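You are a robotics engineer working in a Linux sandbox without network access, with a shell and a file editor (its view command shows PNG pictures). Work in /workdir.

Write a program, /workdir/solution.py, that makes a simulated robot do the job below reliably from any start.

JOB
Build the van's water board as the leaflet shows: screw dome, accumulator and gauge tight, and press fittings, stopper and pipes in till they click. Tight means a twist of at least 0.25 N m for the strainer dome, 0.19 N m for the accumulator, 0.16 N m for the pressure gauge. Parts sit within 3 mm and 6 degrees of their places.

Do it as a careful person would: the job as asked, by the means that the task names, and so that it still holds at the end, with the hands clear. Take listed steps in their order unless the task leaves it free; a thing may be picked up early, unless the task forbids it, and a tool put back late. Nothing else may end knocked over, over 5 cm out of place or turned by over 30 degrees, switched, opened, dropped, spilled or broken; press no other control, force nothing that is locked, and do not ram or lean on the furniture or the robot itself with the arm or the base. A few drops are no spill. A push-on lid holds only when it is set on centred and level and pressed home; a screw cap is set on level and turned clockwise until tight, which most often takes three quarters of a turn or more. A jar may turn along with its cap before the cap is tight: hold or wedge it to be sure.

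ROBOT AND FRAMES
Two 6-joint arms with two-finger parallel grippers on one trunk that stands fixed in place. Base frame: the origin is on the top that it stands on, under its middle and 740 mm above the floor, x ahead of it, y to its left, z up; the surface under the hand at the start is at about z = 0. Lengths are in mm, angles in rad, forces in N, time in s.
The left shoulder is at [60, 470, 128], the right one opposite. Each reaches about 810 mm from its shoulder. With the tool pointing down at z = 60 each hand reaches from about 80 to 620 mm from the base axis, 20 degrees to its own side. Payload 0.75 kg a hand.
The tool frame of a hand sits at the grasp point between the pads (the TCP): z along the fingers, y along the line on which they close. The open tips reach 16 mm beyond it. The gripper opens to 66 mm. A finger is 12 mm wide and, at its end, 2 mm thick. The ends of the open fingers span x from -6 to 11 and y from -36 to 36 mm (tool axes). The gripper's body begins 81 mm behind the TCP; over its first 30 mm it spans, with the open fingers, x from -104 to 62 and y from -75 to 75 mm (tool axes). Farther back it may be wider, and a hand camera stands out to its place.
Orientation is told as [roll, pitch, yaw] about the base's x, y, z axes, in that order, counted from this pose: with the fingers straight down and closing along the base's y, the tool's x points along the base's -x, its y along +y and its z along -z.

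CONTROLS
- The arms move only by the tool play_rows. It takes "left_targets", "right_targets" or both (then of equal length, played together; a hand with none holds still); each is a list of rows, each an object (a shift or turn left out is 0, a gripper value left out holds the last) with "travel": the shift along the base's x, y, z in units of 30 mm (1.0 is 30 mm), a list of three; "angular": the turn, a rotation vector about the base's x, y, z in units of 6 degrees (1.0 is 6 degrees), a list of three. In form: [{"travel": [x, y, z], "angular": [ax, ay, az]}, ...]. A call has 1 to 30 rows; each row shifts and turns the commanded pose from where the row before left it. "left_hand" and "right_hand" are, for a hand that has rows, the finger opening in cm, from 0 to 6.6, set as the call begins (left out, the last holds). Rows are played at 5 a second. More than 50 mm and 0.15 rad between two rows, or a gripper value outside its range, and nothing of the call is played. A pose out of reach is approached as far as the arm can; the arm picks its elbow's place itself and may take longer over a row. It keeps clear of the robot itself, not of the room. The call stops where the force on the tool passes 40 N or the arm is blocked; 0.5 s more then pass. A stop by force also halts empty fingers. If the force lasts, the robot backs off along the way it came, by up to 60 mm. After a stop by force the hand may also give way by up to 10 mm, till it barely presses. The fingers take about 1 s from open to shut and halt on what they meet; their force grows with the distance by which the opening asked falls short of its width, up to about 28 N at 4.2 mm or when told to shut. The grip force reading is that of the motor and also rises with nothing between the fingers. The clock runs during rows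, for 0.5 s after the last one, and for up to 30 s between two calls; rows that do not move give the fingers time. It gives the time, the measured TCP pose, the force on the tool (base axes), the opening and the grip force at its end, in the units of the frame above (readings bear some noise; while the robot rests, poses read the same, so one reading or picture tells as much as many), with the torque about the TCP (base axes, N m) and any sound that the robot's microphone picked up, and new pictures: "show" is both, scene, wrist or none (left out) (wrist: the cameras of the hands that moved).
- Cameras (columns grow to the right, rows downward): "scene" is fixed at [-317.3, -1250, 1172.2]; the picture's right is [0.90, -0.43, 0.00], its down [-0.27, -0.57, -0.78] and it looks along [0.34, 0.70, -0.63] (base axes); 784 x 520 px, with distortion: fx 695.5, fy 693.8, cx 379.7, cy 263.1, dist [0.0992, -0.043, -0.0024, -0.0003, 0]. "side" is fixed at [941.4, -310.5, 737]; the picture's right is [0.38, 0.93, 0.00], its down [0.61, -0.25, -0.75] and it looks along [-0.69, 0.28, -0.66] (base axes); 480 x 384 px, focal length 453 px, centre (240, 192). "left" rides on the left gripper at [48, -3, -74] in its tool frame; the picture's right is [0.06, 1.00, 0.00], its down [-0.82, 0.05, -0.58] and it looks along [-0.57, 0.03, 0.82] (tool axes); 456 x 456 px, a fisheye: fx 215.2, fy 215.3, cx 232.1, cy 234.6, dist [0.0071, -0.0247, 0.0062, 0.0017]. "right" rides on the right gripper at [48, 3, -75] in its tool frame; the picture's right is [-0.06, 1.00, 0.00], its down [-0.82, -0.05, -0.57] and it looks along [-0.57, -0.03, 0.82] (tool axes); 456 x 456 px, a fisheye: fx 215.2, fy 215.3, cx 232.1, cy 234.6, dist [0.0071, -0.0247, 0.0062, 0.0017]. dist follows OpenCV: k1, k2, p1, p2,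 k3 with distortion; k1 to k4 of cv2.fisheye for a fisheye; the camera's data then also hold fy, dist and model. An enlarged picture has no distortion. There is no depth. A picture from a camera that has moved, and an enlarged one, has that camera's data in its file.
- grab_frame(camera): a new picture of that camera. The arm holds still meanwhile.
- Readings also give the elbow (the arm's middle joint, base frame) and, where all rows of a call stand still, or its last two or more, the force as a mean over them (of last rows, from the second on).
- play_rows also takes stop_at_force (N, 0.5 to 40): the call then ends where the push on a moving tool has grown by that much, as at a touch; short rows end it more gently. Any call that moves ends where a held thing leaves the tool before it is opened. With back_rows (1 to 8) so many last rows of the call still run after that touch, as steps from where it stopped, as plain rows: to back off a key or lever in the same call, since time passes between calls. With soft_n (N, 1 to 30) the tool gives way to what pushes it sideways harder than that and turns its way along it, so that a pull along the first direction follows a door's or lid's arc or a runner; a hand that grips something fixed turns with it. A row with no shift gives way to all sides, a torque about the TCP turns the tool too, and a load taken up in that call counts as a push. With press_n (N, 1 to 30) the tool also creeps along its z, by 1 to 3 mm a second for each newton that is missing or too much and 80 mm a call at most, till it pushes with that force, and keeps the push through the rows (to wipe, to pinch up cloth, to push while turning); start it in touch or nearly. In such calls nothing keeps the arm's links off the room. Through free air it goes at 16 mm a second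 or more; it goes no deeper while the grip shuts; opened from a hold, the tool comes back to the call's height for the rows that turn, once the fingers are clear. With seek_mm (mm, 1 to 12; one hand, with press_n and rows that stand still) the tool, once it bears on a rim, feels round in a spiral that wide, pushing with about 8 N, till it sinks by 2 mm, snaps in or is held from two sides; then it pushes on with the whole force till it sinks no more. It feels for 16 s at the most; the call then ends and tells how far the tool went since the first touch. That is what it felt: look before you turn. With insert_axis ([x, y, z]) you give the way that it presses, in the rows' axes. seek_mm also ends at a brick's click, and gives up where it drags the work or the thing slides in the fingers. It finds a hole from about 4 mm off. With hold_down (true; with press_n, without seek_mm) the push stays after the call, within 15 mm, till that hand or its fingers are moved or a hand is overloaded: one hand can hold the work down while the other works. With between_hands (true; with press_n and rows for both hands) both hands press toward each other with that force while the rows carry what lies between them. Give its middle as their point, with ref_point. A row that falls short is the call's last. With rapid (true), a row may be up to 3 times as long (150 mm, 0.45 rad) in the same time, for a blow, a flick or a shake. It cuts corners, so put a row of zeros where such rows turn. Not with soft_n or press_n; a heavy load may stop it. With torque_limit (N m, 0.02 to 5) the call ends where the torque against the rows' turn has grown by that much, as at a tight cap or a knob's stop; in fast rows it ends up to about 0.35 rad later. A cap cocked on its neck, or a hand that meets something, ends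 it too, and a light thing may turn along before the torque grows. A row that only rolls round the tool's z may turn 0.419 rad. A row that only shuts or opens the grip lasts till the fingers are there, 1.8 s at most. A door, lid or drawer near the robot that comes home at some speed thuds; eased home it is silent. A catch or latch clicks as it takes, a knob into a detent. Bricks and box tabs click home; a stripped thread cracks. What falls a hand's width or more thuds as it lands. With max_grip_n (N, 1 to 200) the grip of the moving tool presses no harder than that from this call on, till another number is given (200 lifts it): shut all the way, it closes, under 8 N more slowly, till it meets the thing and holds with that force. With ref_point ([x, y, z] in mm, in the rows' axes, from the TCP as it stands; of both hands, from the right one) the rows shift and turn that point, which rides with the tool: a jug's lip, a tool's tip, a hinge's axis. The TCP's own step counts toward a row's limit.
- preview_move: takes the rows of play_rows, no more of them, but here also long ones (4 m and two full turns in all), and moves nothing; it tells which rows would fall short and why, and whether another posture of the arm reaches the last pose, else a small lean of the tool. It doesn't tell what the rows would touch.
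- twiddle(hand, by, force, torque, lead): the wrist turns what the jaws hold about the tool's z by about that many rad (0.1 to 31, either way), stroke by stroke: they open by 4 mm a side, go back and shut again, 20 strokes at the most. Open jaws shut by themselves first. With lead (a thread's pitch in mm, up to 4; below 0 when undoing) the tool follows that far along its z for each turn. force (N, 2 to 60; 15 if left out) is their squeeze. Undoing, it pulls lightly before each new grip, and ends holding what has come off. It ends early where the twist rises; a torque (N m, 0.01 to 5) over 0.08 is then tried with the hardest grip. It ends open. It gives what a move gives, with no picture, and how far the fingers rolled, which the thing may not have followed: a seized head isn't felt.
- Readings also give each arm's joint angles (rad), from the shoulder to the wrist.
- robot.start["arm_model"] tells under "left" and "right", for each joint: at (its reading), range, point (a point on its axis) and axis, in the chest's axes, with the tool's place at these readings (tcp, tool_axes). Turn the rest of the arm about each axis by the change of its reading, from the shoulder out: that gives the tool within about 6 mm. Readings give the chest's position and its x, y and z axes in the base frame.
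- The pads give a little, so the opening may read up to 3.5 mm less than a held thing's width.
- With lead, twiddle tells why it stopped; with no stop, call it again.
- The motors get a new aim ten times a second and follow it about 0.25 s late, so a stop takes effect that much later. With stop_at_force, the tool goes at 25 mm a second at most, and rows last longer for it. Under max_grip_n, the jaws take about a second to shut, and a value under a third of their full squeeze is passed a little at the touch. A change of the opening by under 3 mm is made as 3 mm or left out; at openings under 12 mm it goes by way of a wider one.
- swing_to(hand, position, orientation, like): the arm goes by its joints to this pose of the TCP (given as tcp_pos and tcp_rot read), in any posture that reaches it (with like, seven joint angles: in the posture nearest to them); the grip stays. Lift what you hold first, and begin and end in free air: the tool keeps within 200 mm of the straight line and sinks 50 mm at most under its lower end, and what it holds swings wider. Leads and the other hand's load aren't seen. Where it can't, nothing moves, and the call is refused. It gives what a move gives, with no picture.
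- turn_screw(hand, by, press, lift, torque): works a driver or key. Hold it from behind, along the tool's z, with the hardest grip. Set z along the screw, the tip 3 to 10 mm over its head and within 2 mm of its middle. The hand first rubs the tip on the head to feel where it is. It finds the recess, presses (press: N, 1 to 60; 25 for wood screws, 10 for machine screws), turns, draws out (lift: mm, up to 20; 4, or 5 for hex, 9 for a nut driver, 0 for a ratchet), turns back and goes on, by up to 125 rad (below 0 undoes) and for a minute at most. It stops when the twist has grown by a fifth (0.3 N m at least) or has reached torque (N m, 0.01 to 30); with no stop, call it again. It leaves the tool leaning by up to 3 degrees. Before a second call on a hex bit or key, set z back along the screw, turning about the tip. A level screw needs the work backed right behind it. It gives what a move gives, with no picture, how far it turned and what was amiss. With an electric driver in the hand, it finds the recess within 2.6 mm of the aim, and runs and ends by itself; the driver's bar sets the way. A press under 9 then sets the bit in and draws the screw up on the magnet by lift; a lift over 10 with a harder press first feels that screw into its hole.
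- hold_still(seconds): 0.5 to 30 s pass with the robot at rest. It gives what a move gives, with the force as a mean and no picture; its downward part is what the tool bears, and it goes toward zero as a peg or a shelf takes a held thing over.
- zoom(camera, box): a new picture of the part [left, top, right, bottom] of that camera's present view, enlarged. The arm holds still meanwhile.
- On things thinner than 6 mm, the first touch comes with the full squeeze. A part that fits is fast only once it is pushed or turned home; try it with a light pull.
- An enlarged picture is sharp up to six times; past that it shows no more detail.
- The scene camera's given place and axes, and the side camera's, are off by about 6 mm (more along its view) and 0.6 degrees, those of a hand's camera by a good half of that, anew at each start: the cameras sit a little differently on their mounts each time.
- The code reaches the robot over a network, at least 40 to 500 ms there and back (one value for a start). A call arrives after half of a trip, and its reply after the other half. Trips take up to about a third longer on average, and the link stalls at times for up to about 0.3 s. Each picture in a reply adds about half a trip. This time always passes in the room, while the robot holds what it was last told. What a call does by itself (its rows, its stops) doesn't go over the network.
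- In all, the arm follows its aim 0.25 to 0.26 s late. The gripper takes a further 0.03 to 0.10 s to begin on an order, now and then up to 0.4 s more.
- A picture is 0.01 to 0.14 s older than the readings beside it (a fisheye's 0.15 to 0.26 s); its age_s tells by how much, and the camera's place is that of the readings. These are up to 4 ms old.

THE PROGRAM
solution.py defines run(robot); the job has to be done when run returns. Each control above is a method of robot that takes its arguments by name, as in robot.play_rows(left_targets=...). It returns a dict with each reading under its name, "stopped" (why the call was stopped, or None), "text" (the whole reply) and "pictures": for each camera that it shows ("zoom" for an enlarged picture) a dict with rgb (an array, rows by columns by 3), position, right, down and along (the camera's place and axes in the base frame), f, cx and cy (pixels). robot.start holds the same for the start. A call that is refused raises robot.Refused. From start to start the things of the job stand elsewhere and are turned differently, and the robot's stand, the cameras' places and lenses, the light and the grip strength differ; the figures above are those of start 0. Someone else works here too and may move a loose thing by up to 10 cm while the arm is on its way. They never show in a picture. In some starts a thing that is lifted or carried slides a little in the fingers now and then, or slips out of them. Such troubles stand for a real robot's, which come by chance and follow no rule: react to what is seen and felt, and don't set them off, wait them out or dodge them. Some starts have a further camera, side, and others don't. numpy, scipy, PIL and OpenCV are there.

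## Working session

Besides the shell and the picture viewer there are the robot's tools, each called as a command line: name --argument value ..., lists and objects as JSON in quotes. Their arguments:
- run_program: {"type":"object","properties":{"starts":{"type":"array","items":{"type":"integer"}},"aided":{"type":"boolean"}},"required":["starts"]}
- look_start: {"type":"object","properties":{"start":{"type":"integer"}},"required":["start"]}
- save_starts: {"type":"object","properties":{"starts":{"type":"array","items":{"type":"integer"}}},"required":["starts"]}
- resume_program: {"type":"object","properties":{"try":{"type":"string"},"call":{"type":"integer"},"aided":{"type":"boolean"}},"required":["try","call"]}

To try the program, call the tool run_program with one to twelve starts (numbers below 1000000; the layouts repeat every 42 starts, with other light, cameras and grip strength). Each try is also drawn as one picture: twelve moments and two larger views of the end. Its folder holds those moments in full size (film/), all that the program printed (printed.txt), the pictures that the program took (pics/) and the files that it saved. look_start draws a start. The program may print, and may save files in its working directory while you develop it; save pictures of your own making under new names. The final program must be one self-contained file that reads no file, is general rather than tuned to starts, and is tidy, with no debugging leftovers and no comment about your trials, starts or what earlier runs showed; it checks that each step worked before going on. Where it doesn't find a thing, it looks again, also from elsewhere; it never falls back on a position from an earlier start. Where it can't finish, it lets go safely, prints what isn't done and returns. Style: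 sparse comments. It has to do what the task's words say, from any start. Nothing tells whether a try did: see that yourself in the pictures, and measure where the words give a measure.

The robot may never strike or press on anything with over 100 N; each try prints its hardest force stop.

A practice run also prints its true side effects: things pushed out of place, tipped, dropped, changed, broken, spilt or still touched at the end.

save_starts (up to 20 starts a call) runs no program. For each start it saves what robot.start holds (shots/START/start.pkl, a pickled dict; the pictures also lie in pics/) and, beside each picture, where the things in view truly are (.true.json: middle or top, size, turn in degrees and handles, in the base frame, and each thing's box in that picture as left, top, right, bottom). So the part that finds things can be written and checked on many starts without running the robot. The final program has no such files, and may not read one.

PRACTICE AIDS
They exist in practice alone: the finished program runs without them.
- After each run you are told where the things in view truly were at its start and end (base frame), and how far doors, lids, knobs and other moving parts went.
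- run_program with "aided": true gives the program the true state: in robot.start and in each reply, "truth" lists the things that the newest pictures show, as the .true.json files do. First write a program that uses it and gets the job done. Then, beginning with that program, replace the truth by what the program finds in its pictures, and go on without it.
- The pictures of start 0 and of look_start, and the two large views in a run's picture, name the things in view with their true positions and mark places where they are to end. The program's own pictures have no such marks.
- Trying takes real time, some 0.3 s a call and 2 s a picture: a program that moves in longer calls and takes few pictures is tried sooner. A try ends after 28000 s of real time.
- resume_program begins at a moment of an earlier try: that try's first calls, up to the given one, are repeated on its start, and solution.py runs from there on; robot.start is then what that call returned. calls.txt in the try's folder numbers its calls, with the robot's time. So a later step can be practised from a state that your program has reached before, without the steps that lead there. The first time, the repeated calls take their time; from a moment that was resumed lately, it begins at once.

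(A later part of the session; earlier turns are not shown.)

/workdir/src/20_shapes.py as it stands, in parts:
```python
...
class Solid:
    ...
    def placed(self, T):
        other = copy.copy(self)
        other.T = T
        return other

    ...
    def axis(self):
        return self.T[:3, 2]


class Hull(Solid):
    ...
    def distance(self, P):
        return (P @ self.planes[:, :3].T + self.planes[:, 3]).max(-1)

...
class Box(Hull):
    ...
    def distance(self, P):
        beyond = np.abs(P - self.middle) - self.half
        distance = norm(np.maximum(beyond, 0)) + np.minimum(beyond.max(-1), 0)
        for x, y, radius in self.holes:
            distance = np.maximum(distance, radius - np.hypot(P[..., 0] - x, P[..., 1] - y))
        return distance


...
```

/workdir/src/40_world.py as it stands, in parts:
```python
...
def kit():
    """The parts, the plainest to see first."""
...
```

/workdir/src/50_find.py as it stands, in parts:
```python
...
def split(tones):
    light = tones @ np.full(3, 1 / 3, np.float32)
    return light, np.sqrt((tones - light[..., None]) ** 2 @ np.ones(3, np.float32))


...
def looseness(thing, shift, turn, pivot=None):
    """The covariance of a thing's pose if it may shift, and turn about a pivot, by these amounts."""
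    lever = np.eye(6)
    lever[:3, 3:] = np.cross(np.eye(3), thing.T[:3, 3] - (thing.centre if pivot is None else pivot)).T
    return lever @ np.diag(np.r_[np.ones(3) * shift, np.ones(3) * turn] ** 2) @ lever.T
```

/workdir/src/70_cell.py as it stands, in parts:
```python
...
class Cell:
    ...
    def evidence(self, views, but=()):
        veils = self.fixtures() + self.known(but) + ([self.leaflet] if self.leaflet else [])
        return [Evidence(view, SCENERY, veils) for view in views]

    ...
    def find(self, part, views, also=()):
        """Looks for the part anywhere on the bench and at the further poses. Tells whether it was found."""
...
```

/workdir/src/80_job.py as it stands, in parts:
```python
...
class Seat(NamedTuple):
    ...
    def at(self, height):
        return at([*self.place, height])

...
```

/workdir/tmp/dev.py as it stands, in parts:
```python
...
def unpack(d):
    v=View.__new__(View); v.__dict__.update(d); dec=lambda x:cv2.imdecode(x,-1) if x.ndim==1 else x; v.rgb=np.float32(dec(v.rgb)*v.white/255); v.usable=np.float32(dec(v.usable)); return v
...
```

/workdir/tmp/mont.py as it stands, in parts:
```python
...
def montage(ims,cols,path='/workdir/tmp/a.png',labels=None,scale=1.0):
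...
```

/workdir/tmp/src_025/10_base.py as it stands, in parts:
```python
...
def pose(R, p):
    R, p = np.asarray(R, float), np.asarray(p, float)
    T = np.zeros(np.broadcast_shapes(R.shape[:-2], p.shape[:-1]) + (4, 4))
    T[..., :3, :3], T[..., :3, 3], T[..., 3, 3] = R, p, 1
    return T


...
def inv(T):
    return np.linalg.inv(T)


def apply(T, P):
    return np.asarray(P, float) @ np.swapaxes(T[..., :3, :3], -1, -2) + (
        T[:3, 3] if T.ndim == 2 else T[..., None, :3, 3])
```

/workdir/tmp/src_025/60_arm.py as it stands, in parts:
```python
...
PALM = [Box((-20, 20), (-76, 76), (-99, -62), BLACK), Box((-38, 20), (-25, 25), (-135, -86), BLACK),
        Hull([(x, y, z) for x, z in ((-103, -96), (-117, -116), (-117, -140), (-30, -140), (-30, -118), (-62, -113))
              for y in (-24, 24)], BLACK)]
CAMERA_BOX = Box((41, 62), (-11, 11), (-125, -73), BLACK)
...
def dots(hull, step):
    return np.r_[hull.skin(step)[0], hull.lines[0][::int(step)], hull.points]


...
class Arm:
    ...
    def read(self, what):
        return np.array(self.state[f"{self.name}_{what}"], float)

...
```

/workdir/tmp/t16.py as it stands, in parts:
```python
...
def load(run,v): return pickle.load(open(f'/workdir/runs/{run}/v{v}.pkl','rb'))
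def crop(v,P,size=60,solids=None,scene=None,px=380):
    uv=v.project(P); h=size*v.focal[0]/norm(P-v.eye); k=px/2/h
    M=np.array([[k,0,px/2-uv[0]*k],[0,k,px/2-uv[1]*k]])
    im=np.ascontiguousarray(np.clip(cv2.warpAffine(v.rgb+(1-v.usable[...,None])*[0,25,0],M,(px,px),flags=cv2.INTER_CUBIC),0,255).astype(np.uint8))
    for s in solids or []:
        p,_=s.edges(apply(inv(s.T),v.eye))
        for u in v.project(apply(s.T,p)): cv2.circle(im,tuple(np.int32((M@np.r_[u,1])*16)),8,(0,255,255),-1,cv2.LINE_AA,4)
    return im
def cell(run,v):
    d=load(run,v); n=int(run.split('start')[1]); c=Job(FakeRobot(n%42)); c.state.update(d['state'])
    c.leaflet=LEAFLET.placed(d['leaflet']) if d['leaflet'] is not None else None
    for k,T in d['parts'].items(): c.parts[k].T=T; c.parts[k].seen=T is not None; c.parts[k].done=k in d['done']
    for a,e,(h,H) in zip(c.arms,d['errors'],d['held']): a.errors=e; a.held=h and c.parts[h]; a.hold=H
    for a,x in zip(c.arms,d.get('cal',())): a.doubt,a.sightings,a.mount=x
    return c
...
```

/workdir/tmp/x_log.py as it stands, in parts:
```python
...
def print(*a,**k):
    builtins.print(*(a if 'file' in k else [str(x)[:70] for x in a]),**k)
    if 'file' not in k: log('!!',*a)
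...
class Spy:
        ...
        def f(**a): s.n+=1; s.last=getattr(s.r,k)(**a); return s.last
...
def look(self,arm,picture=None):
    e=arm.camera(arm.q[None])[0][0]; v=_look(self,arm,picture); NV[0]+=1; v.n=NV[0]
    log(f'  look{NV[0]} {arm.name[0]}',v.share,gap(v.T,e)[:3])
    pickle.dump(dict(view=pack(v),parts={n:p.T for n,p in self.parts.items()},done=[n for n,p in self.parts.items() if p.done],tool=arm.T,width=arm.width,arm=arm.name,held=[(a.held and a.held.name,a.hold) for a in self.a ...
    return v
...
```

run_program --starts '[68,69,72,76,77,78,79,80,82,83,87,102]'

```text
start 68: the program ran to its end; ended at 1842 s after 867 calls; force stops 0; side effects: none; picture: runs/034_start68/film.png
truly, at the start (base frame, mm): dome seal middle [325.0, 230.0, 19.0], turned -90.0 degrees; strainer screen middle [191.0, -9.0, 31.0], turned -34.0 degrees; strainer dome middle [422.0, 405.0, 34.0], turned -131.0 degrees; accumulator middle [410.0, 230.0, 81.0], turned -90.0 degrees; pressure gauge middle [240.0, 350.0, 32.0], turned -180.0 degrees; check fitting middle [468.0, -433.0, 21.0], turned 19.0 degrees; pipe tail middle [380.0, -320.0, 49.0], turned -90.0 degrees; check fitting middle [397.0, -451.0, 21.0], turned -68.0 degrees; pipe tail middle [380.0, -390.0, 49.0], turned -90.0 degrees; check fitting middle [327.0, -444.0, 21.0], turned -42.0 degrees; pipe tail middle [380.0, -250.0, 49.0], turned -90.0 degrees; port stopper middle [207.0, -224.0, 20.0], turned 18.0 degrees; manifold plate middle [340.0, -20.0, 36.0], turned -90.0 degrees; water kit board middle [330.0, -20.0, 15.0], turned -90.0 degrees; water board leaflet middle [595.0, -22.0, 133.0], turned -88.0 degrees
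truly, at the end (base frame, mm): dome seal middle [382.0, 88.0, 51.0], turned -75.0 degrees; strainer screen middle [382.0, 89.0, 73.0], turned 84.0 degrees; strainer dome middle [382.0, 88.0, 78.0], turned -180.0 degrees; accumulator middle [382.0, -20.0, 107.0], turned 169.0 degrees; pressure gauge middle [382.0, -125.0, 66.0], turned 121.0 degrees; check fitting middle [294.0, 88.0, 67.0], turned -135.0 degrees; pipe tail middle [294.0, 88.0, 119.0], turned -148.0 degrees; check fitting middle [294.0, 16.0, 67.0], turned -123.0 degrees; pipe tail middle [294.0, 16.0, 119.0], turned -144.0 degrees; check fitting middle [294.0, -56.0, 67.0], turned -105.0 degrees; pipe tail middle [294.0, -56.0, 119.0], turned 165.0 degrees; port stopper middle [294.0, -128.0, 55.0], turned -76.0 degrees; orange t-shirt middle [398.0, -757.0, 32.0], its own corners (two of the hem, then the upper outer ends) [[337.0, -761.0, 2.0], [390.0, -755.0, 1.0], [431.0, -858.0, 1.0], [347.0, -682.0, 1.0]], the middle of its top edge [481.0, -766.0, 3.0], 18% lying open
screen: it is not to be seen
The water board is built.

start 69: the program ran to its end; ended at 1434 s after 779 calls; force stops 0; side effects: none; picture: runs/034_start69/film.png
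truly, at the start (base frame, mm): dome seal middle [325.0, 230.0, 19.0], turned -90.0 degrees; strainer screen middle [276.0, 387.0, 31.0], turned -79.0 degrees; strainer dome middle [176.0, 202.0, 31.0], turned -78.0 degrees; accumulator middle [210.0, 308.0, 36.0], turned -169.0 degrees; pressure gauge middle [270.0, 187.0, 32.0], turned -17.0 degrees; check fitting middle [177.0, -126.0, 18.0], turned -141.0 degrees; pipe tail middle [380.0, -320.0, 49.0], turned -90.0 degrees; check fitting middle [307.0, -304.0, 21.0], turned -157.0 degrees; pipe tail middle [380.0, -390.0, 49.0], turned -90.0 degrees; check fitting middle [518.0, -409.0, 12.0], turned 134.0 degrees; pipe tail middle [380.0, -250.0, 49.0], turned -90.0 degrees; port stopper middle [476.0, -302.0, 14.0], turned 43.0 degrees; manifold plate middle [340.0, -20.0, 36.0], turned -90.0 degrees; water kit board middle [330.0, -20.0, 15.0], turned -90.0 degrees; water board leaflet middle [599.0, 1.0, 133.0], turned -90.0 degrees
truly, at the end (base frame, mm): dome seal middle [382.0, 89.0, 51.0], turned 112.0 degrees; strainer screen middle [381.0, 89.0, 73.0], turned -43.0 degrees; strainer dome middle [382.0, 88.0, 78.0], turned 84.0 degrees; accumulator middle [381.0, -20.0, 107.0], turned -173.0 degrees; pressure gauge middle [381.0, -125.0, 66.0], turned 17.0 degrees; check fitting middle [294.0, 88.0, 67.0], turned 150.0 degrees; pipe tail middle [294.0, 88.0, 119.0], turned -135.0 degrees; check fitting middle [293.0, 16.0, 67.0], turned -124.0 degrees; pipe tail middle [293.0, 16.0, 119.0], turned -162.0 degrees; check fitting middle [293.0, -56.0, 67.0], turned 105.0 degrees; pipe tail middle [293.0, -56.0, 119.0], turned -161.0 degrees; port stopper middle [293.0, -128.0, 55.0], turned -106.0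 degrees; orange t-shirt middle [398.0, -757.0, 32.0], its own corners (two of the hem, then the upper outer ends) [[337.0, -761.0, 2.0], [390.0, -755.0, 1.0], [431.0, -858.0, 1.0], [347.0, -682.0, 1.0]], the middle of its top edge [481.0, -766.0, 3.0], 18% lying open
truly, parts that move: label printer cover turns from 0 (shut) to 110 (open) degrees: -0 at the start, -0 to -0 on the way, -0 at the end
The water board is built.

start 72: the program ran to its end; ended at 1649 s after 901 calls; force stops 0; side effects: none; picture: runs/034_start72/film.png
truly, at the start (base frame, mm): dome seal middle [325.0, 230.0, 19.0], turned -90.0 degrees; strainer screen middle [499.0, 219.0, 15.0], turned -89.0 degrees; strainer dome middle [180.0, 332.0, 32.0], turned -167.0 degrees; accumulator middle [220.0, 206.0, 36.0], turned 64.0 degrees; pressure gauge middle [303.0, 398.0, 32.0], turned -58.0 degrees; check fitting middle [208.0, -251.0, 21.0], turned -155.0 degrees; pipe tail middle [380.0, -320.0, 49.0], turned -90.0 degrees; check fitting middle [289.0, -441.0, 21.0], turned 151.0 degrees; pipe tail middle [380.0, -390.0, 49.0], turned -90.0 degrees; check fitting middle [446.0, -441.0, 21.0], turned -130.0 degrees; pipe tail middle [380.0, -250.0, 49.0], turned -90.0 degrees; port stopper middle [458.0, -251.0, 20.0], turned -159.0 degrees; manifold plate middle [340.0, -20.0, 36.0], turned -90.0 degrees; water kit board middle [330.0, -20.0, 15.0], turned -90.0 degrees; water board leaflet middle [596.0, -53.0, 133.0], turned -91.0 degrees
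truly, at the end (base frame, mm): dome seal middle [381.0, 89.0, 51.0], turned 90.0 degrees; strainer screen middle [382.0, 88.0, 73.0], turned 18.0 degrees; strainer dome middle [381.0, 88.0, 78.0], turned -67.0 degrees; accumulator middle [381.0, -20.0, 107.0], turned -172.0 degrees; pressure gauge middle [381.0, -125.0, 66.0], turned 22.0 degrees; check fitting middle [293.0, 88.0, 67.0], turned -73.0 degrees; pipe tail middle [293.0, 88.0, 119.0], turned 53.0 degrees; check fitting middle [293.0, 16.0, 67.0], turned -137.0 degrees; pipe tail middle [293.0, 16.0, 119.0], turned -153.0 degrees; check fitting middle [293.0, -56.0, 67.0], turned 167.0 degrees; pipe tail middle [293.0, -56.0, 119.0], turned 23.0 degrees; port stopper middle [293.0, -128.0, 55.0], turned -104.0 degrees; orange t-shirt middle [398.0, -757.0, 32.0], its own corners (two of the hem, then the upper outer ends) [[337.0, -761.0, 2.0], [390.0, -755.0, 1.0], [431.0, -858.0, 1.0], [347.0, -682.0, 1.0]], the middle of its top edge [481.0, -766.0, 3.0], 18% lying open
blue fitting: it slipped out of the fingers
The water board is built.

start 76: the program ran to its end; ended at 1930 s after 1065 calls; force stops 0; side effects: none; picture: runs/034_start76/film.png
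truly, at the start (base frame, mm): dome seal middle [325.0, 230.0, 19.0], turned -90.0 degrees; strainer screen middle [294.0, 394.0, 31.0], turned -55.0 degrees; strainer dome middle [220.0, 310.0, 34.0], turned 37.0 degrees; accumulator middle [616.0, 285.0, 27.0], turned -178.0 degrees; pressure gauge middle [370.0, 389.0, 32.0], turned 29.0 degrees; check fitting middle [214.0, -401.0, 21.0], turned -152.0 degrees; pipe tail middle [380.0, -320.0, 49.0], turned -90.0 degrees; check fitting middle [197.0, -205.0, 21.0], turned -74.0 degrees; pipe tail middle [380.0, -390.0, 49.0], turned -90.0 degrees; check fitting middle [327.0, -281.0, 21.0], turned -93.0 degrees; pipe tail middle [380.0, -250.0, 49.0], turned -90.0 degrees; port stopper middle [337.0, -381.0, 20.0], turned -113.0 degrees; manifold plate middle [340.0, -20.0, 36.0], turned -90.0 degrees; water kit board middle [330.0, -20.0, 15.0], turned -90.0 degrees; water board leaflet middle [603.0, -39.0, 133.0], turned -93.0 degrees
truly, at the end (base frame, mm): dome seal middle [381.0, 88.0, 51.0], turned 92.0 degrees; strainer screen middle [381.0, 88.0, 73.0], turned 180.0 degrees; strainer dome middle [381.0, 87.0, 78.0], turned 13.0 degrees; accumulator middle [381.0, -21.0, 107.0], turned -174.0 degrees; pressure gauge middle [381.0, -126.0, 66.0], turned 98.0 degrees; check fitting middle [293.0, 88.0, 67.0], turned -164.0 degrees; pipe tail middle [293.0, 88.0, 119.0], turned -135.0 degrees; check fitting middle [293.0, 16.0, 67.0], turned -130.0 degrees; pipe tail middle [293.0, 16.0, 119.0], turned -159.0 degrees; check fitting middle [293.0, -56.0, 67.0], turned -165.0 degrees; pipe tail middle [293.0, -56.0, 119.0], turned -45.0 degrees; port stopper middle [293.0, -128.0, 55.0], turned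 135.0 degrees; orange t-shirt middle [398.0, -757.0, 32.0], its own corners (two of the hem, then the upper outer ends) [[337.0, -761.0, 2.0], [390.0, -755.0, 1.0], [431.0, -858.0, 1.0], [347.0, -682.0, 1.0]], the middle of its top edge [481.0, -766.0, 3.0], 18% lying open
truly, parts that move: label printer cover turns from 0 (shut) to 110 (open) degrees: -0 at the start, -0 to -0 on the way, -0 at the end
green fitting: it is not where it was
The water board is built.

start 77: the program ran to its end; ended at 1574 s after 817 calls; force stops 0; side effects: none; picture: runs/034_start77/film.png
truly, at the start (base frame, mm): dome seal middle [325.0, 230.0, 19.0], turned -90.0 degrees; strainer screen middle [498.0, 375.0, 15.0], turned -87.0 degrees; strainer dome middle [248.0, 340.0, 34.0], turned -95.0 degrees; accumulator middle [410.0, 230.0, 81.0], turned -90.0 degrees; pressure gauge middle [359.0, 341.0, 32.0], turned -82.0 degrees; check fitting middle [340.0, -427.0, 21.0], turned 119.0 degrees; pipe tail middle [380.0, -320.0, 49.0], turned -90.0 degrees; check fitting middle [212.0, -308.0, 21.0], turned 126.0 degrees; pipe tail middle [380.0, -390.0, 49.0], turned -90.0 degrees; check fitting middle [316.0, -327.0, 21.0], turned -141.0 degrees; pipe tail middle [380.0, -250.0, 49.0], turned -90.0 degrees; port stopper middle [132.0, -53.0, 11.0], turned 12.0 degrees; manifold plate middle [340.0, -20.0, 36.0], turned -90.0 degrees; water kit board middle [330.0, -20.0, 15.0], turned -90.0 degrees; water board leaflet middle [591.0, -16.0, 133.0], turned -90.0 degrees
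truly, at the end (base frame, mm): dome seal middle [382.0, 89.0, 51.0], turned 160.0 degrees; strainer screen middle [381.0, 89.0, 73.0], turned -10.0 degrees; strainer dome middle [382.0, 89.0, 78.0], turned -100.0 degrees; accumulator middle [382.0, -19.0, 107.0], turned 151.0 degrees; pressure gauge middle [381.0, -124.0, 66.0], turned -142.0 degrees; check fitting middle [294.0, 89.0, 67.0], turned -178.0 degrees; pipe tail middle [294.0, 89.0, 119.0], turned -164.0 degrees; check fitting middle [294.0, 17.0, 67.0], turned -160.0 degrees; pipe tail middle [294.0, 17.0, 119.0], turned -101.0 degrees; check fitting middle [294.0, -55.0, 67.0], turned 166.0 degrees; pipe tail middle [294.0, -55.0, 119.0], turned -73.0 degrees; port stopper middle [293.0, -127.0, 55.0], turned -41.0 degrees; orange t-shirt middle [398.0, -757.0, 32.0], its own corners (two of the hem, then the upper outer ends) [[337.0, -761.0, 2.0], [390.0, -755.0, 1.0], [431.0, -858.0, 1.0], [347.0, -682.0, 1.0]], the middle of its top edge [481.0, -766.0, 3.0], 18% lying open
truly, parts that move: label printer cover turns from 0 (shut) to 110 (open) degrees: -0 at the start, -0 to -0 on the way, -0 at the end
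stopper: it is not where it was
The water board is built.

start 78: the program ran to its end; ended at 1747 s after 827 calls; force stops 0; side effects: none; picture: runs/034_start78/film.png
truly, at the start (base frame, mm): dome seal middle [325.0, 280.0, 19.0], turned -90.0 degrees; strainer screen middle [219.0, 219.0, 31.0], turned -164.0 degrees; strainer dome middle [248.0, 380.0, 34.0], turned -90.0 degrees; accumulator middle [410.0, 280.0, 81.0], turned -90.0 degrees; pressure gauge middle [208.0, 147.0, 32.0], turned 99.0 degrees; check fitting middle [301.0, -311.0, 21.0], turned -90.0 degrees; pipe tail middle [380.0, -270.0, 49.0], turned -90.0 degrees; check fitting middle [346.0, -308.0, 21.0], turned 66.0 degrees; pipe tail middle [380.0, -340.0, 49.0], turned -90.0 degrees; check fitting middle [193.0, -250.0, 21.0], turned -111.0 degrees; pipe tail middle [380.0, -200.0, 49.0], turned -90.0 degrees; port stopper middle [459.0, -305.0, 20.0], turned -62.0 degrees; manifold plate middle [340.0, 30.0, 36.0], turned -90.0 degrees; water kit board middle [330.0, 30.0, 15.0], turned -90.0 degrees; water board leaflet middle [586.0, -46.0, 133.0], turned -90.0 degrees
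truly, at the end (base frame, mm): dome seal middle [381.0, 138.0, 51.0], turned -51.0 degrees; strainer screen middle [381.0, 137.0, 73.0], turned -55.0 degrees; strainer dome middle [381.0, 138.0, 78.0], turned -98.0 degrees; accumulator middle [381.0, 30.0, 107.0], turned -141.0 degrees; pressure gauge middle [381.0, -75.0, 66.0], turned 113.0 degrees; check fitting middle [293.0, 138.0, 67.0], turned -133.0 degrees; pipe tail middle [293.0, 138.0, 119.0], turned -120.0 degrees; check fitting middle [293.0, 66.0, 67.0], turned -179.0 degrees; pipe tail middle [293.0, 66.0, 119.0], turned -144.0 degrees; check fitting middle [293.0, -6.0, 67.0], turned -36.0 degrees; pipe tail middle [293.0, -6.0, 119.0], turned -43.0 degrees; port stopper middle [293.0, -78.0, 55.0], turned -75.0 degrees; orange t-shirt middle [398.0, -707.0, 32.0], its own corners (two of the hem, then the upper outer ends) [[337.0, -711.0, 2.0], [390.0, -705.0, 1.0], [431.0, -808.0, 1.0], [347.0, -632.0, 1.0]], the middle of its top edge [481.0, -716.0, 3.0], 18% lying open
truly, parts that move: label printer cover turns from 0 (shut) to 110 (open) degrees: -0 at the start, -0 to -0 on the way, -0 at the end
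accumulator: it is not where it was
red fitting: it is not where it was
The water board is built.

start 79: the program ran to its end; ended at 1868 s after 825 calls; force stops 0; side effects: none; picture: runs/034_start79/film.png
truly, at the start (base frame, mm): dome seal middle [325.0, 230.0, 19.0], turned -90.0 degrees; strainer screen middle [202.0, 379.0, 31.0], turned -55.0 degrees; strainer dome middle [244.0, 225.0, 34.0], turned -85.0 degrees; accumulator middle [410.0, 230.0, 81.0], turned -90.0 degrees; pressure gauge middle [199.0, 152.0, 32.0], turned -105.0 degrees; check fitting middle [200.0, -240.0, 21.0], turned -111.0 degrees; pipe tail middle [380.0, -320.0, 49.0], turned -90.0 degrees; check fitting middle [464.0, -244.0, 21.0], turned -4.0 degrees; pipe tail middle [380.0, -390.0, 49.0], turned -90.0 degrees; check fitting middle [464.0, -407.0, 21.0], turned 125.0 degrees; pipe tail middle [380.0, -250.0, 49.0], turned -90.0 degrees; port stopper middle [512.0, -360.0, 11.0], turned -15.0 degrees; manifold plate middle [340.0, -20.0, 36.0], turned -90.0 degrees; water kit board middle [330.0, -20.0, 15.0], turned -90.0 degrees; water board leaflet middle [610.0, -21.0, 133.0], turned -90.0 degrees
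truly, at the end (base frame, mm): dome seal middle [382.0, 88.0, 51.0], turned -73.0 degrees; strainer screen middle [382.0, 87.0, 73.0], turned 156.0 degrees; strainer dome middle [382.0, 87.0, 78.0], turned -89.0 degrees; accumulator middle [382.0, -21.0, 107.0], turned -29.0 degrees; pressure gauge middle [381.0, -126.0, 66.0], turned -92.0 degrees; check fitting middle [294.0, 88.0, 67.0], turned -180.0 degrees; pipe tail middle [294.0, 88.0, 119.0], turned -138.0 degrees; check fitting middle [294.0, 16.0, 67.0], turned -163.0 degrees; pipe tail middle [294.0, 16.0, 119.0], turned -123.0 degrees; check fitting middle [293.0, -56.0, 67.0], turned 166.0 degrees; pipe tail middle [293.0, -56.0, 119.0], turned -146.0 degrees; port stopper middle [293.0, -128.0, 55.0], turned -15.0 degrees; orange t-shirt middle [399.0, -757.0, 32.0], its own corners (two of the hem, then the upper outer ends) [[337.0, -761.0, 2.0], [390.0, -755.0, 1.0], [432.0, -858.0, 1.0], [348.0, -682.0, 1.0]], the middle of its top edge [481.0, -766.0, 3.0], 18% lying open
truly, parts that move: label printer cover turns from 0 (shut) to 110 (open) degrees: -0 at the start, -0 to -0 on the way, -0 at the end
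seal: the fingers do not get round it
The water board is built.

start 80: the program ran to its end; ended at 1733 s after 978 calls; force stops 0; side effects: none; picture: runs/034_start80/film.png
truly, at the start (base frame, mm): dome seal middle [325.0, 230.0, 19.0], turned -90.0 degrees; strainer screen middle [282.0, 309.0, 31.0], turned -47.0 degrees; strainer dome middle [309.0, 385.0, 34.0], turned -113.0 degrees; accumulator middle [178.0, 64.0, 34.0], turned 123.0 degrees; pressure gauge middle [450.0, 374.0, 32.0], turned -109.0 degrees; check fitting middle [341.0, -272.0, 21.0], turned -33.0 degrees; pipe tail middle [380.0, -320.0, 49.0], turned -90.0 degrees; check fitting middle [191.0, -113.0, 21.0], turned -45.0 degrees; pipe tail middle [380.0, -390.0, 49.0], turned -90.0 degrees; check fitting middle [214.0, -188.0, 21.0], turned -160.0 degrees; pipe tail middle [380.0, -250.0, 49.0], turned -90.0 degrees; port stopper middle [272.0, -461.0, 13.0], turned -56.0 degrees; manifold plate middle [340.0, -20.0, 36.0], turned -90.0 degrees; water kit board middle [330.0, -20.0, 15.0], turned -90.0 degrees; water board leaflet middle [592.0, -17.0, 133.0], turned -90.0 degrees
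truly, at the end (base frame, mm): dome seal middle [382.0, 87.0, 51.0], turned -116.0 degrees; strainer screen middle [381.0, 88.0, 73.0], turned -81.0 degrees; strainer dome middle [382.0, 88.0, 78.0], turned -148.0 degrees; accumulator middle [381.0, -20.0, 107.0], turned -162.0 degrees; pressure gauge middle [381.0, -125.0, 66.0], turned -34.0 degrees; check fitting middle [294.0, 88.0, 67.0], turned -149.0 degrees; pipe tail middle [294.0, 88.0, 119.0], turned -144.0 degrees; check fitting middle [293.0, 16.0, 67.0], turned 178.0 degrees; pipe tail middle [293.0, 16.0, 119.0], turned 72.0 degrees; check fitting middle [293.0, -56.0, 67.0], turned 179.0 degrees; pipe tail middle [293.0, -56.0, 119.0], turned -134.0 degrees; port stopper middle [293.0, -128.0, 55.0], turned 121.0 degrees; orange t-shirt middle [398.0, -757.0, 32.0], its own corners (two of the hem, then the upper outer ends) [[337.0, -761.0, 2.0], [390.0, -755.0, 1.0], [431.0, -858.0, 1.0], [347.0, -682.0, 1.0]], the middle of its top edge [481.0, -766.0, 3.0], 18% lying open
seal: it slipped out of the fingers
stopper: it is not where it was
The water board is built.

start 82: the program ran to its end; ended at 1554 s after 874 calls; force stops 0; side effects: none; picture: runs/034_start82/film.png
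truly, at the start (base frame, mm): dome seal middle [325.0, 230.0, 19.0], turned -90.0 degrees; strainer screen middle [198.0, 314.0, 31.0], turned 114.0 degrees; strainer dome middle [342.0, 319.0, 34.0], turned -117.0 degrees; accumulator middle [196.0, 61.0, 36.0], turned -87.0 degrees; pressure gauge middle [498.0, 280.0, 16.0], turned 81.0 degrees; check fitting middle [441.0, -255.0, 21.0], turned 96.0 degrees; pipe tail middle [380.0, -320.0, 49.0], turned -90.0 degrees; check fitting middle [317.0, -265.0, 21.0], turned -43.0 degrees; pipe tail middle [380.0, -390.0, 49.0], turned -90.0 degrees; check fitting middle [450.0, -347.0, 21.0], turned -11.0 degrees; pipe tail middle [380.0, -250.0, 49.0], turned -90.0 degrees; port stopper middle [202.0, -152.0, 20.0], turned 144.0 degrees; manifold plate middle [340.0, -20.0, 36.0], turned -90.0 degrees; water kit board middle [330.0, -20.0, 15.0], turned -90.0 degrees; water board leaflet middle [598.0, -1.0, 133.0], turned -87.0 degrees
truly, at the end (base frame, mm): dome seal middle [382.0, 88.0, 51.0], turned 133.0 degrees; strainer screen middle [382.0, 87.0, 73.0], turned 169.0 degrees; strainer dome middle [382.0, 87.0, 78.0], turned -123.0 degrees; accumulator middle [382.0, -21.0, 107.0], turned -174.0 degrees; pressure gauge middle [381.0, -126.0, 66.0], turned 57.0 degrees; check fitting middle [294.0, 88.0, 67.0], turned -136.0 degrees; pipe tail middle [294.0, 88.0, 119.0], turned -152.0 degrees; check fitting middle [294.0, 16.0, 67.0], turned -168.0 degrees; pipe tail middle [294.0, 16.0, 119.0], turned -139.0 degrees; check fitting middle [293.0, -56.0, 67.0], turned -168.0 degrees; pipe tail middle [293.0, -56.0, 119.0], turned -169.0 degrees; port stopper middle [293.0, -128.0, 55.0], turned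 -95.0 degrees; orange t-shirt middle [399.0, -757.0, 32.0], its own corners (two of the hem, then the upper outer ends) [[337.0, -761.0, 2.0], [390.0, -755.0, 1.0], [432.0, -858.0, 1.0], [348.0, -682.0, 1.0]], the middle of its top edge [481.0, -766.0, 3.0], 18% lying open
The water board is built.

start 83: the program ran to its end; ended at 2062 s after 931 calls; force stops 0; side effects: none; picture: runs/034_start83/film.png
truly, at the start (base frame, mm): dome seal middle [325.0, 230.0, 19.0], turned -90.0 degrees; strainer screen middle [204.0, -4.0, 31.0], turned 21.0 degrees; strainer dome middle [303.0, 395.0, 34.0], turned -12.0 degrees; accumulator middle [240.0, 302.0, 36.0], turned -25.0 degrees; pressure gauge middle [203.0, 105.0, 32.0], turned 125.0 degrees; check fitting middle [209.0, -136.0, 21.0], turned -123.0 degrees; pipe tail middle [380.0, -320.0, 49.0], turned -90.0 degrees; check fitting middle [196.0, -227.0, 21.0], turned 61.0 degrees; pipe tail middle [380.0, -390.0, 49.0], turned -90.0 degrees; check fitting middle [243.0, -442.0, 21.0], turned 51.0 degrees; pipe tail middle [380.0, -250.0, 49.0], turned -90.0 degrees; port stopper middle [450.0, -392.0, 20.0], turned 22.0 degrees; manifold plate middle [340.0, -20.0, 36.0], turned -90.0 degrees; water kit board middle [330.0, -20.0, 15.0], turned -90.0 degrees; water board leaflet middle [588.0, -73.0, 133.0], turned -92.0 degrees
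truly, at the end (base frame, mm): dome seal middle [382.0, 87.0, 51.0], turned -12.0 degrees; strainer screen middle [382.0, 88.0, 73.0], turned 82.0 degrees; strainer dome middle [382.0, 88.0, 78.0], turned -15.0 degrees; accumulator middle [381.0, -20.0, 107.0], turned -174.0 degrees; pressure gauge middle [381.0, -125.0, 66.0], turned 122.0 degrees; check fitting middle [294.0, 88.0, 67.0], turned 179.0 degrees; pipe tail middle [294.0, 88.0, 119.0], turned -132.0 degrees; check fitting middle [293.0, 16.0, 67.0], turned -178.0 degrees; pipe tail middle [293.0, 16.0, 119.0], turned -145.0 degrees; check fitting middle [293.0, -56.0, 67.0], turned -134.0 degrees; pipe tail middle [293.0, -56.0, 119.0], turned -54.0 degrees; port stopper middle [293.0, -128.0, 55.0], turned -105.0 degrees; orange t-shirt middle [398.0, -757.0, 32.0], its own corners (two of the hem, then the upper outer ends) [[337.0, -761.0, 2.0], [390.0, -755.0, 1.0], [431.0, -858.0, 1.0], [347.0, -682.0, 1.0]], the middle of its top edge [481.0, -766.0, 3.0], 18% lying open
red fitting: it slipped out of the fingers
The water board is built.

start 87: the program ran to its end; ended at 1806 s after 893 calls; force stops 0; side effects: none; picture: runs/034_start87/film.png
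truly, at the start (base frame, mm): dome seal middle [325.0, 230.0, 19.0], turned -90.0 degrees; strainer screen middle [200.0, 215.0, 31.0], turned -77.0 degrees; strainer dome middle [252.0, 377.0, 34.0], turned 95.0 degrees; accumulator middle [410.0, 230.0, 81.0], turned -90.0 degrees; pressure gauge middle [478.0, 318.0, 23.0], turned -34.0 degrees; check fitting middle [316.0, -341.0, 21.0], turned 73.0 degrees; pipe tail middle [380.0, -320.0, 49.0], turned -90.0 degrees; check fitting middle [303.0, -232.0, 21.0], turned 24.0 degrees; pipe tail middle [380.0, -390.0, 49.0], turned -90.0 degrees; check fitting middle [241.0, -443.0, 21.0], turned 18.0 degrees; pipe tail middle [380.0, -250.0, 49.0], turned -90.0 degrees; port stopper middle [223.0, -396.0, 20.0], turned 64.0 degrees; manifold plate middle [340.0, -20.0, 36.0], turned -90.0 degrees; water kit board middle [330.0, -20.0, 15.0], turned -90.0 degrees; water board leaflet middle [593.0, -90.0, 133.0], turned -91.0 degrees
truly, at the end (base frame, mm): dome seal middle [382.0, 88.0, 51.0], turned -84.0 degrees; strainer screen middle [381.0, 88.0, 73.0], turned -78.0 degrees; strainer dome middle [382.0, 87.0, 78.0], turned 76.0 degrees; accumulator middle [381.0, -21.0, 107.0], turned -25.0 degrees; pressure gauge middle [381.0, -126.0, 66.0], turned 67.0 degrees; check fitting middle [294.0, 88.0, 67.0], turned -134.0 degrees; pipe tail middle [294.0, 88.0, 119.0], turned 40.0 degrees; check fitting middle [293.0, 16.0, 67.0], turned -180.0 degrees; pipe tail middle [293.0, 16.0, 119.0], turned -147.0 degrees; check fitting middle [293.0, -56.0, 67.0], turned 166.0 degrees; pipe tail middle [293.0, -56.0, 119.0], turned -180.0 degrees; port stopper middle [293.0, -128.0, 55.0], turned -45.0 degrees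; orange t-shirt middle [398.0, -757.0, 32.0], its own corners (two of the hem, then the upper outer ends) [[337.0, -761.0, 2.0], [390.0, -755.0, 1.0], [431.0, -858.0, 1.0], [347.0, -682.0, 1.0]], the middle of its top edge [481.0, -766.0, 3.0], 18% lying open
truly, parts that move: label printer cover turns from 0 (shut) to 110 (open) degrees: -0 at the start, -0 to -0 on the way, -0 at the end
seal: the fingers do not get round it
The water board is built.

start 102: the program ran to its end; ended at 1654 s after 855 calls; force stops 0; side effects: none; picture: runs/034_start102/film.png
truly, at the start (base frame, mm): dome seal middle [325.0, 230.0, 19.0], turned -90.0 degrees; strainer screen middle [198.0, 201.0, 31.0], turned -64.0 degrees; strainer dome middle [483.0, 364.0, 31.0], turned -74.0 degrees; accumulator middle [255.0, 312.0, 36.0], turned -64.0 degrees; pressure gauge middle [345.0, 372.0, 32.0], turned -78.0 degrees; check fitting middle [465.0, -383.0, 21.0], turned -16.0 degrees; pipe tail middle [380.0, -320.0, 49.0], turned -90.0 degrees; check fitting middle [192.0, -363.0, 21.0], turned 173.0 degrees; pipe tail middle [380.0, -390.0, 49.0], turned -90.0 degrees; check fitting middle [377.0, -455.0, 20.0], turned -126.0 degrees; pipe tail middle [380.0, -250.0, 49.0], turned -90.0 degrees; port stopper middle [545.0, -232.0, 11.0], turned 30.0 degrees; manifold plate middle [340.0, -20.0, 36.0], turned -90.0 degrees; water kit board middle [330.0, -20.0, 15.0], turned -90.0 degrees; water board leaflet middle [607.0, 1.0, 133.0], turned -90.0 degrees
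truly, at the end (base frame, mm): dome seal middle [381.0, 87.0, 51.0], turned -13.0 degrees; strainer screen middle [382.0, 88.0, 73.0], turned 134.0 degrees; strainer dome middle [381.0, 87.0, 78.0], turned 174.0 degrees; accumulator middle [381.0, -21.0, 107.0], turned -174.0 degrees; pressure gauge middle [381.0, -126.0, 66.0], turned -175.0 degrees; check fitting middle [293.0, 88.0, 67.0], turned -135.0 degrees; pipe tail middle [293.0, 88.0, 119.0], turned 178.0 degrees; check fitting middle [293.0, 16.0, 67.0], turned -119.0 degrees; pipe tail middle [293.0, 16.0, 119.0], turned 70.0 degrees; check fitting middle [293.0, -56.0, 67.0], turned -163.0 degrees; pipe tail middle [293.0, -56.0, 119.0], turned -133.0 degrees; port stopper middle [293.0, -128.0, 55.0], turned -125.0 degrees; orange t-shirt middle [398.0, -757.0, 32.0], its own corners (two of the hem, then the upper outer ends) [[337.0, -761.0, 2.0], [390.0, -755.0, 1.0], [431.0, -858.0, 1.0], [347.0, -682.0, 1.0]], the middle of its top edge [481.0, -766.0, 3.0], 18% lying open
The water board is built.
```

```bash
cd /workdir; cp -r src tmp/src_034; for s in 79 87; do grep -B7 -m1 '^!!' runs/034_start$s/dbg.txt | cut -c1-130; done; for s in 72 80 83; do echo $s; grep -B3 -m1 '^!!' runs/034_start$s/dbg.txt | cut -c1-170; done; grep -E 'screen' runs/034_start68/dbg.txt | cut -c1-130 | head; for r in runs/034_*; do echo "$r clicks $(grep -cE 'heard:.*(click|snap)' $r/dbg.txt) other: $(grep -oE 'heard:.*' $r/dbg.txt | grep -vE 'click|snap' | cut -c7-40| tr '\n' ';') M: $(awk '/twist/{m=$NF} /^END/&&m{printf m" "; m=""}' $r/dbg.txt)"; done
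```

```text
  #28 t96 l2 [365.4 521.1 330.8] 11.5 F [-1 0 -2] w 23.7 .00
  #29 t100 l12 [335.2 224.4 82.0] 9.3 F [1 -1 2]
  look15 l .73 [.03 .12 -.11]
 seen seal [325.0 250.0 18.9] [-.00 .02 1.0] moved [-.09 -.12 -.38] [53.5 .86 1.9]
  #31 t102 l3 [334.1 226.9 64.5] 9.6 F [0 -1 3]
  #32 t104 l6 [335.4 221.6 42.0] 8.4 F [2 -2 16]
  #33 t106 l3 [334.5 223.5 42.2] 8.6 F [-1 4 23]
!! seal: the fingers do not get round it
  #28 t90 l2 [369.2 523.5 330.4] 12.6 F [-2 -1 -1] w 23.4 .10
  #29 t93 l12 [333.7 226.3 73.9] 8.8 F [0 -1 2]
  look15 l .69 [.59 -.04 -.60]
 seen seal [325.1 250.0 19.1] [-.01 .02 1.0] moved [.25 .03 -.25] [56.9 .89 1.8]
  #31 t95 l3 [334.2 227.8 65.3] 9.7 F [0 -1 3]
  #32 t97 l6 [335.4 224.8 41.1] 8.8 F [2 1 12]
  #33 t98 l3 [337.2 224.8 39.8] 8.1 F [5 0 22]
!! seal: the fingers do not get round it
72
  #607 t1141 r6 [216.9 -250.2 29.6] 20.5 F [0 -1 4]
  #608 t1143 r5 [216.8 -250.1 29.0] 20.6 F [1 0 5] w 22.6 32.8
  #609 t1145 r6 [215.6 -249.6 61.8] 20.7 F [2 1 0] stopped in row 6 (right hand): the held thing left the tool; the commanded pose is now the measured one
!! blue fitting: it slipped out of the fingers
80
  #33 t91 l2 [329.2 274.2 32.8] 10.0 F [-5 4 1]
  #34 t93 l5 [329.7 273.7 33.4] 9.9 F [-4 3 2] w 3.8 30.0
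  #35 t94 l6 [330.5 273.4 44.0] 9.9 F [-2 1 -1] stopped in row 2 (left hand): the held thing left the tool; the commanded pose is now the measured one
!! seal: it slipped out of the fingers
83
  #761 t1677 r6 tip [265.3 -442.5 52.0] [-.75 .66] F [-1 2 -5] w 10.3 33.5
SET_DOWN red fitting right tilt .00 at 4.0 open 30.0 [130.0 -140.0 11.9] [-1.0 .00 .00]
  #762 t1680 r16 [273.3 -315.7 83.0] 5.5 F [-2 0 -1] stopped in row 7 (right hand): the held thing left the tool; the commanded pose is now the measured one
!! red fitting: it slipped out of the fingers
 UNSEEN screen [.21 .24 .21] [.15 .25 .08]
INSTALL screen
SEARCH screen
 UNSEEN screen [.25 .26 .07] [.15 .25 .13]
!! screen: it is not to be seen
SEARCH screen
 seen screen [191.3 11.5 30.1] [-.01 -.02 1.0] [11.8 .58 1.1]
PICK screen left tilt 1.3 at 32.0 open 47.5 [191.5 11.9 8.1] [-.01 -.02 1.0]
 seen screen [191.2 10.8 29.9] [-.01 -.01 1.0] moved [-.04 -.66 -.19] [44.7 .77 1.5]
HOVER screen left tilt .00 at 32.0 open 47.5 [382.0 108.0 51.0] [.00 .00 1.0]
runs/034_start102 clicks 7 other:  M: .67 .71 .62 
runs/034_start68 clicks 7 other:  M: .64 .57 .65 
runs/034_start69 clicks 7 other:  M: .71 .65 .55 
runs/034_start72 clicks 7 other:  M: .68 .59 .58 
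runs/034_start76 clicks 7 other:  M: .67 .65 .54 
runs/034_start77 clicks 7 other:  M: .67 .81 .56 
runs/034_start78 clicks 7 other:  M: .64 .56 .55 
runs/034_start79 clicks 7 other:  M: .71 .68 .58 
runs/034_start80 clicks 7 other:  M: .71 .64 .70 
runs/034_start82 clicks 7 other:  M: .64 .66 .57 
runs/034_start83 clicks 7 other:  M: .66 .71 .56 
runs/034_start87 clicks 7 other:  M: .67 .58 .57 
```

```bash
cd /workdir/tmp; cat > t24.py <<'E'
from t16 import *
import re
for r in sorted(glob.glob('../runs/034_*')+glob.glob('../runs/025_*')+glob.glob('../runs/022_*')):
    run=os.path.basename(r); txt=open(r+'/dbg.txt').read()
    for m in re.finditer(r'PICK seal.*?look(\d+)(.*?)(!!|tip)',txt,re.S):
        v=int(m.group(1)); d=load(run,v); acc=kit()[0].placed(d['parts']['accumulator'])
        if acc.T is None or acc.axis[2]<.9: continue
        P=np.array(re.findall(r'#.*?\[(.*?)\]',m.group(2))[-1].split(),float); T=pose(d['tool'][:3,:3],P)
        print(run,m.group(3),P,[round(float(acc.distance(apply(T,dots(s,4))).min()),1) for s in PALM+[CAMERA_BOX]],'acc top in tool',apply(inv(T)@acc.T,[[0,0,129],[0,0,100]]).round().tolist())
E
python t24.py; ls ../runs/034_start79/pics | head -3
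```

```text
022_start31 tip [319.6 227.4  33.4] [287.4, 308.1, 260.4, 375.4] acc top in tool [[105.0, -35.0, -94.0], [99.0, -35.0, -66.0]]
025_start45 tip [319.3 227.   32.6] [286.7, 307.5, 260.0, 374.6] acc top in tool [[106.0, -37.0, -95.0], [100.0, -36.0, -66.0]]
025_start51 !! [320.  273.6  53.8] [326.3, 335.4, 273.5, 410.2] acc top in tool [[101.0, 35.0, -75.0], [96.0, 35.0, -46.0]]
025_start51 tip [319.4 224.8  31.7] [300.3, 329.9, 297.5, 390.0] acc top in tool [[60.0, -48.0, -126.0], [65.0, -48.0, -97.0]]
025_start52 tip [318.7 273.9  31.6] [322.2, 333.0, 273.5, 406.4] acc top in tool [[107.0, 35.0, -96.0], [102.0, 34.0, -67.0]]
025_start57 !! [318.6 227.1  48.6] [289.2, 308.4, 258.9, 377.0] acc top in tool [[105.0, -32.0, -79.0], [99.0, -32.0, -50.0]]
025_start57 tip [292.4 248.2  31.7] [285.5, 324.2, 361.3, 311.0] acc top in tool [[2.0, -117.0, -114.0], [2.0, -117.0, -85.0]]
025_start65 tip [320.3 273.1  33.1] [322.1, 333.4, 274.4, 406.6] acc top in tool [[105.0, 31.0, -95.0], [100.0, 31.0, -67.0]]
034_start68 tip [320.5 275.2  29.5] [321.1, 335.1, 279.4, 406.6] acc top in tool [[107.0, 29.0, -98.0], [102.0, 30.0, -69.0]]
034_start77 tip [321.4 226.4  30.9] [289.1, 305.3, 252.9, 375.3] acc top in tool [[108.0, -31.0, -94.0], [102.0, -31.0, -66.0]]
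034_start78 tip [322.7 272.7  31.1] [320.4, 335.3, 280.5, 406.3] acc top in tool [[106.0, 24.0, -97.0], [100.0, 24.0, -68.0]]
000_left.json
000_left.png
000_right.json
```

```bash
cd /workdir/tmp; for s in 79 87 78; do grep -E 'SEEN accum|seen accum' ../runs/034_start$s/dbg.txt | head -3 | cut -c1-140; echo; done; for s in 51 57; do grep -B4 -m1 '^!!' ../runs/025_start$s/dbg.txt | cut -c1-150; done; S=110 python t16.py 034_start79 accumulator 15; cat > t25.py <<'E'
from t16 import *
ims=[]
for run in ('034_start79','034_start87'):
    p=kit()[0].placed(load(run,15)['parts']['accumulator'])
    ims+=[crop(unpack(load(run,v)['view']),np.array([410,250,80]),130,[p],px=250) for v in range(3,9)]
montage(ims,6)
E
python t25.py
```

```text
 UNSEEN accumulator [9.0 .36 .91]
 seen accumulator [410.0 249.8 80.7] [.00 .01 1.0] [36.1 .61 1.2]
 seen accumulator [410.3 250.4 81.7] [-.00 .01 1.0] moved [.33 .65 .94] [18.6 .41 1.1]

 UNSEEN accumulator [9.7 .38 .88]
 seen accumulator [410.2 249.3 80.5] [.01 .01 1.0] [33.0 .59 1.2]
 seen accumulator [410.3 250.0 81.0] [.00 .01 1.0] moved [.09 .75 .54] [21.0 .44 1.0]

 seen accumulator [410.0 249.9 80.3] [.00 .00 1.0] [32.7 .62 1.1]
 UNSEEN accumulator [3.8 .35 .34]
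 seen accumulator [410.3 250.0 79.9] [.01 .01 1.0] moved [.25 .15 -.44] [49.0 .62 1.2] [4.4 .22 .82]

  #31 t95 l3 [312.7 271.0 65.1] 11.2 F [1 0 2]
  #32 t97 l6 [320.0 273.5 33.2] 11.3 F [0 -1 3]
  #33 t99 l5 [319.8 274.0 32.8] 11.3 F [0 -2 5] w 5.1 33.2
  #34 t101 l6 [320.0 273.6 53.8] 11.3 F [0 0 1] stopped in row 4 (left hand): the held thing left the tool; the commanded pose is now the measured one
!! seal: it slipped out of the fingers
  #31 t90 l3 [315.1 228.1 65.8] 10.8 F [1 -1 3]
  #32 t92 l6 [320.2 226.5 32.5] 11.4 F [1 -1 3]
  #33 t94 l5 [320.4 226.6 32.8] 11.5 F [1 -1 6] w 4.8 33.0
  #34 t96 l6 [318.6 227.1 48.6] 11.1 F [-1 0 2] stopped in row 3 (left hand): the held thing left the tool; the commanded pose is now the measured one
!! seal: it slipped out of the fingersTraceback (most recent call last):
  File "/workdir/tmp/t16.py", line 22, in <module>
    ims.append(crop(unpack(d['view']),p.centre,size,[p]))
                                      ^^^^^^^^
  File "/workdir/src/20_shapes.py", line 28, in centre
    return apply(self.T, self.middle)
  File "/workdir/src/10_base.py", line 100, in apply
    return np.asarray(P, float) @ np.swapaxes(T[..., :3, :3], -1, -2) + (
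                                              ~^^^^^^^^^^^^^
TypeError: 'NoneType' object is not subscriptable
Traceback (most recent call last):
ValueError: not enough values to unpack (expected 2, got 0)

During handling of the above exception, another exception occurred:

Traceback (most recent call last):
  File "/workdir/tmp/t25.py", line 5, in <module>
    ims+=[crop(unpack(load(run,v)['view']),np.array([410,250,80]),130,[p],px=250) for v in range(3,9)]
          ~~~~^^^^^^^^^^^^^^^^^^^^^^^^^^^^^^^^^^^^^^^^^^^^^^^^^^^^^^^^^^^^^^^^^^^
  File "/workdir/tmp/t16.py", line 8, in crop
    p,_=s.edges(apply(inv(s.T),v.eye))
                      ~~~^^^^^
  File "/workdir/src/10_base.py", line 96, in inv
    return np.linalg.inv(T)
           ~~~~~~~~~~~~~^^^
numpy.linalg.LinAlgError: 0-dimensional array given. Array must be at least two-dimensional
```

View /workdir/tmp/a.png

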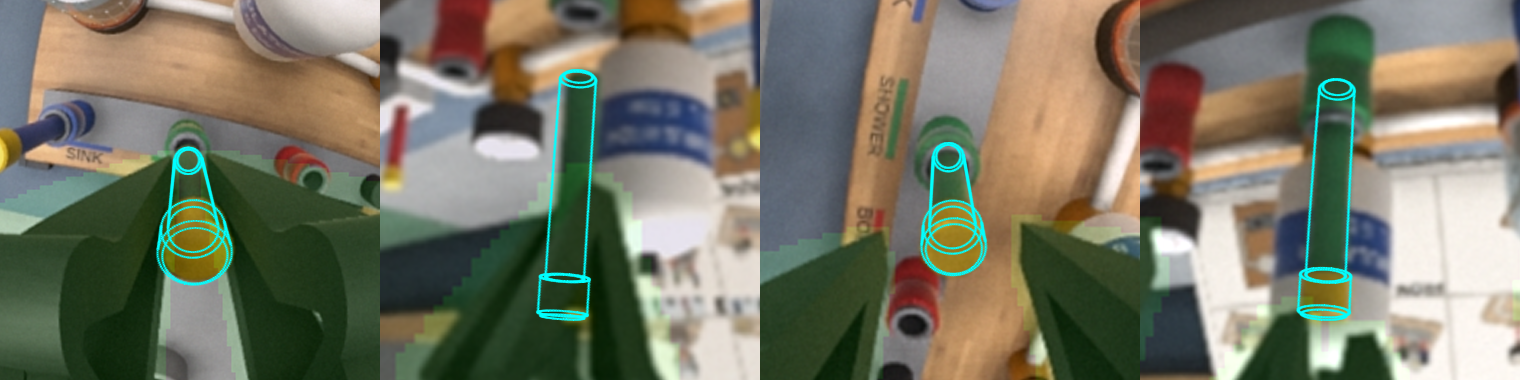

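```bash
cd /workdir/tmp; cat > t25.py <<'E'
from t16 import *
ims=[]
for run,name,P in (('034_start79','accumulator',[410,250,80]),('034_start87','accumulator',[410,250,80]),('034_start68','screen',[191,11,31])):
    c=cell(run,15); p=c.parts[name]; F=[]; f0=c.fit; c.fit=lambda *a:F.append(f0(*a)) or F[-1]
    if name=='accumulator':
        for q in c.parts.values(): q.T=None
    V=[unpack(load(run,v)['view']) for v in range(3,15)]
    for k in range(3):
        F.clear(); c.find(p,V); print([(np.array(f[:3]),apply(f.T,p.middle).round(),f.T[2,2].round(2)) for f in sorted(F,key=lambda f:-f.merit)[:2]])
    T=at(P-p.middle); print('true',np.array(f0(p,T,c.evidence(V,but=[p]),looseness(p.placed(T),2,.05))[:3]))
    ims+=[crop(v,np.array(P),130 if name!='screen' else 70,[p.placed(T)] if name!='screen' else [],px=250) for v in (V[:6] if name!='screen' else V[:2]+V[-4:])]
montage(ims,6)
E
python t25.py; grep -h -B30 'INSTALL seal' /dev/null; for r in ../runs/034_* ../runs/025_*; do awk '/PICK/{exit} /UNSEEN/{print FILENAME,$0}' $r/dbg.txt; done
```

```text
[(array([32.69,  0.61,  1.16]), array([410., 250.,  81.]), np.float64(1.0))]
[(array([31.04,  0.6 ,  1.14]), array([410., 250.,  81.]), np.float64(1.0))]
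[(array([30.11,  0.59,  1.15]), array([410., 250.,  81.]), np.float64(1.0))]
true [30.56  0.59  1.15]
[(array([35.74,  0.63,  1.19]), array([410., 249.,  80.]), np.float64(1.0))]
[(array([32.25,  0.61,  1.13]), array([410., 249.,  80.]), np.float64(1.0))]
[(array([31.93,  0.61,  1.13]), array([410., 249.,  80.]), np.float64(1.0))]
true [32.08  0.6   1.16]
[(array([5.6 , 0.55, 0.78]), array([191.,  12.,  29.]), np.float64(1.0))]
[(array([8.98, 0.63, 0.87]), array([191.,  11.,  29.]), np.float64(1.0))]
[(array([8.24, 0.6 , 0.88]), array([191.,  11.,  29.]), np.float64(1.0))]
true [8.61 0.62 0.85]
../runs/034_start68/dbg.txt  UNSEEN screen [.21 .24 .21] [.15 .25 .08]
../runs/034_start79/dbg.txt  UNSEEN accumulator [9.0 .36 .91]
../runs/034_start87/dbg.txt  UNSEEN accumulator [9.7 .38 .88]
```

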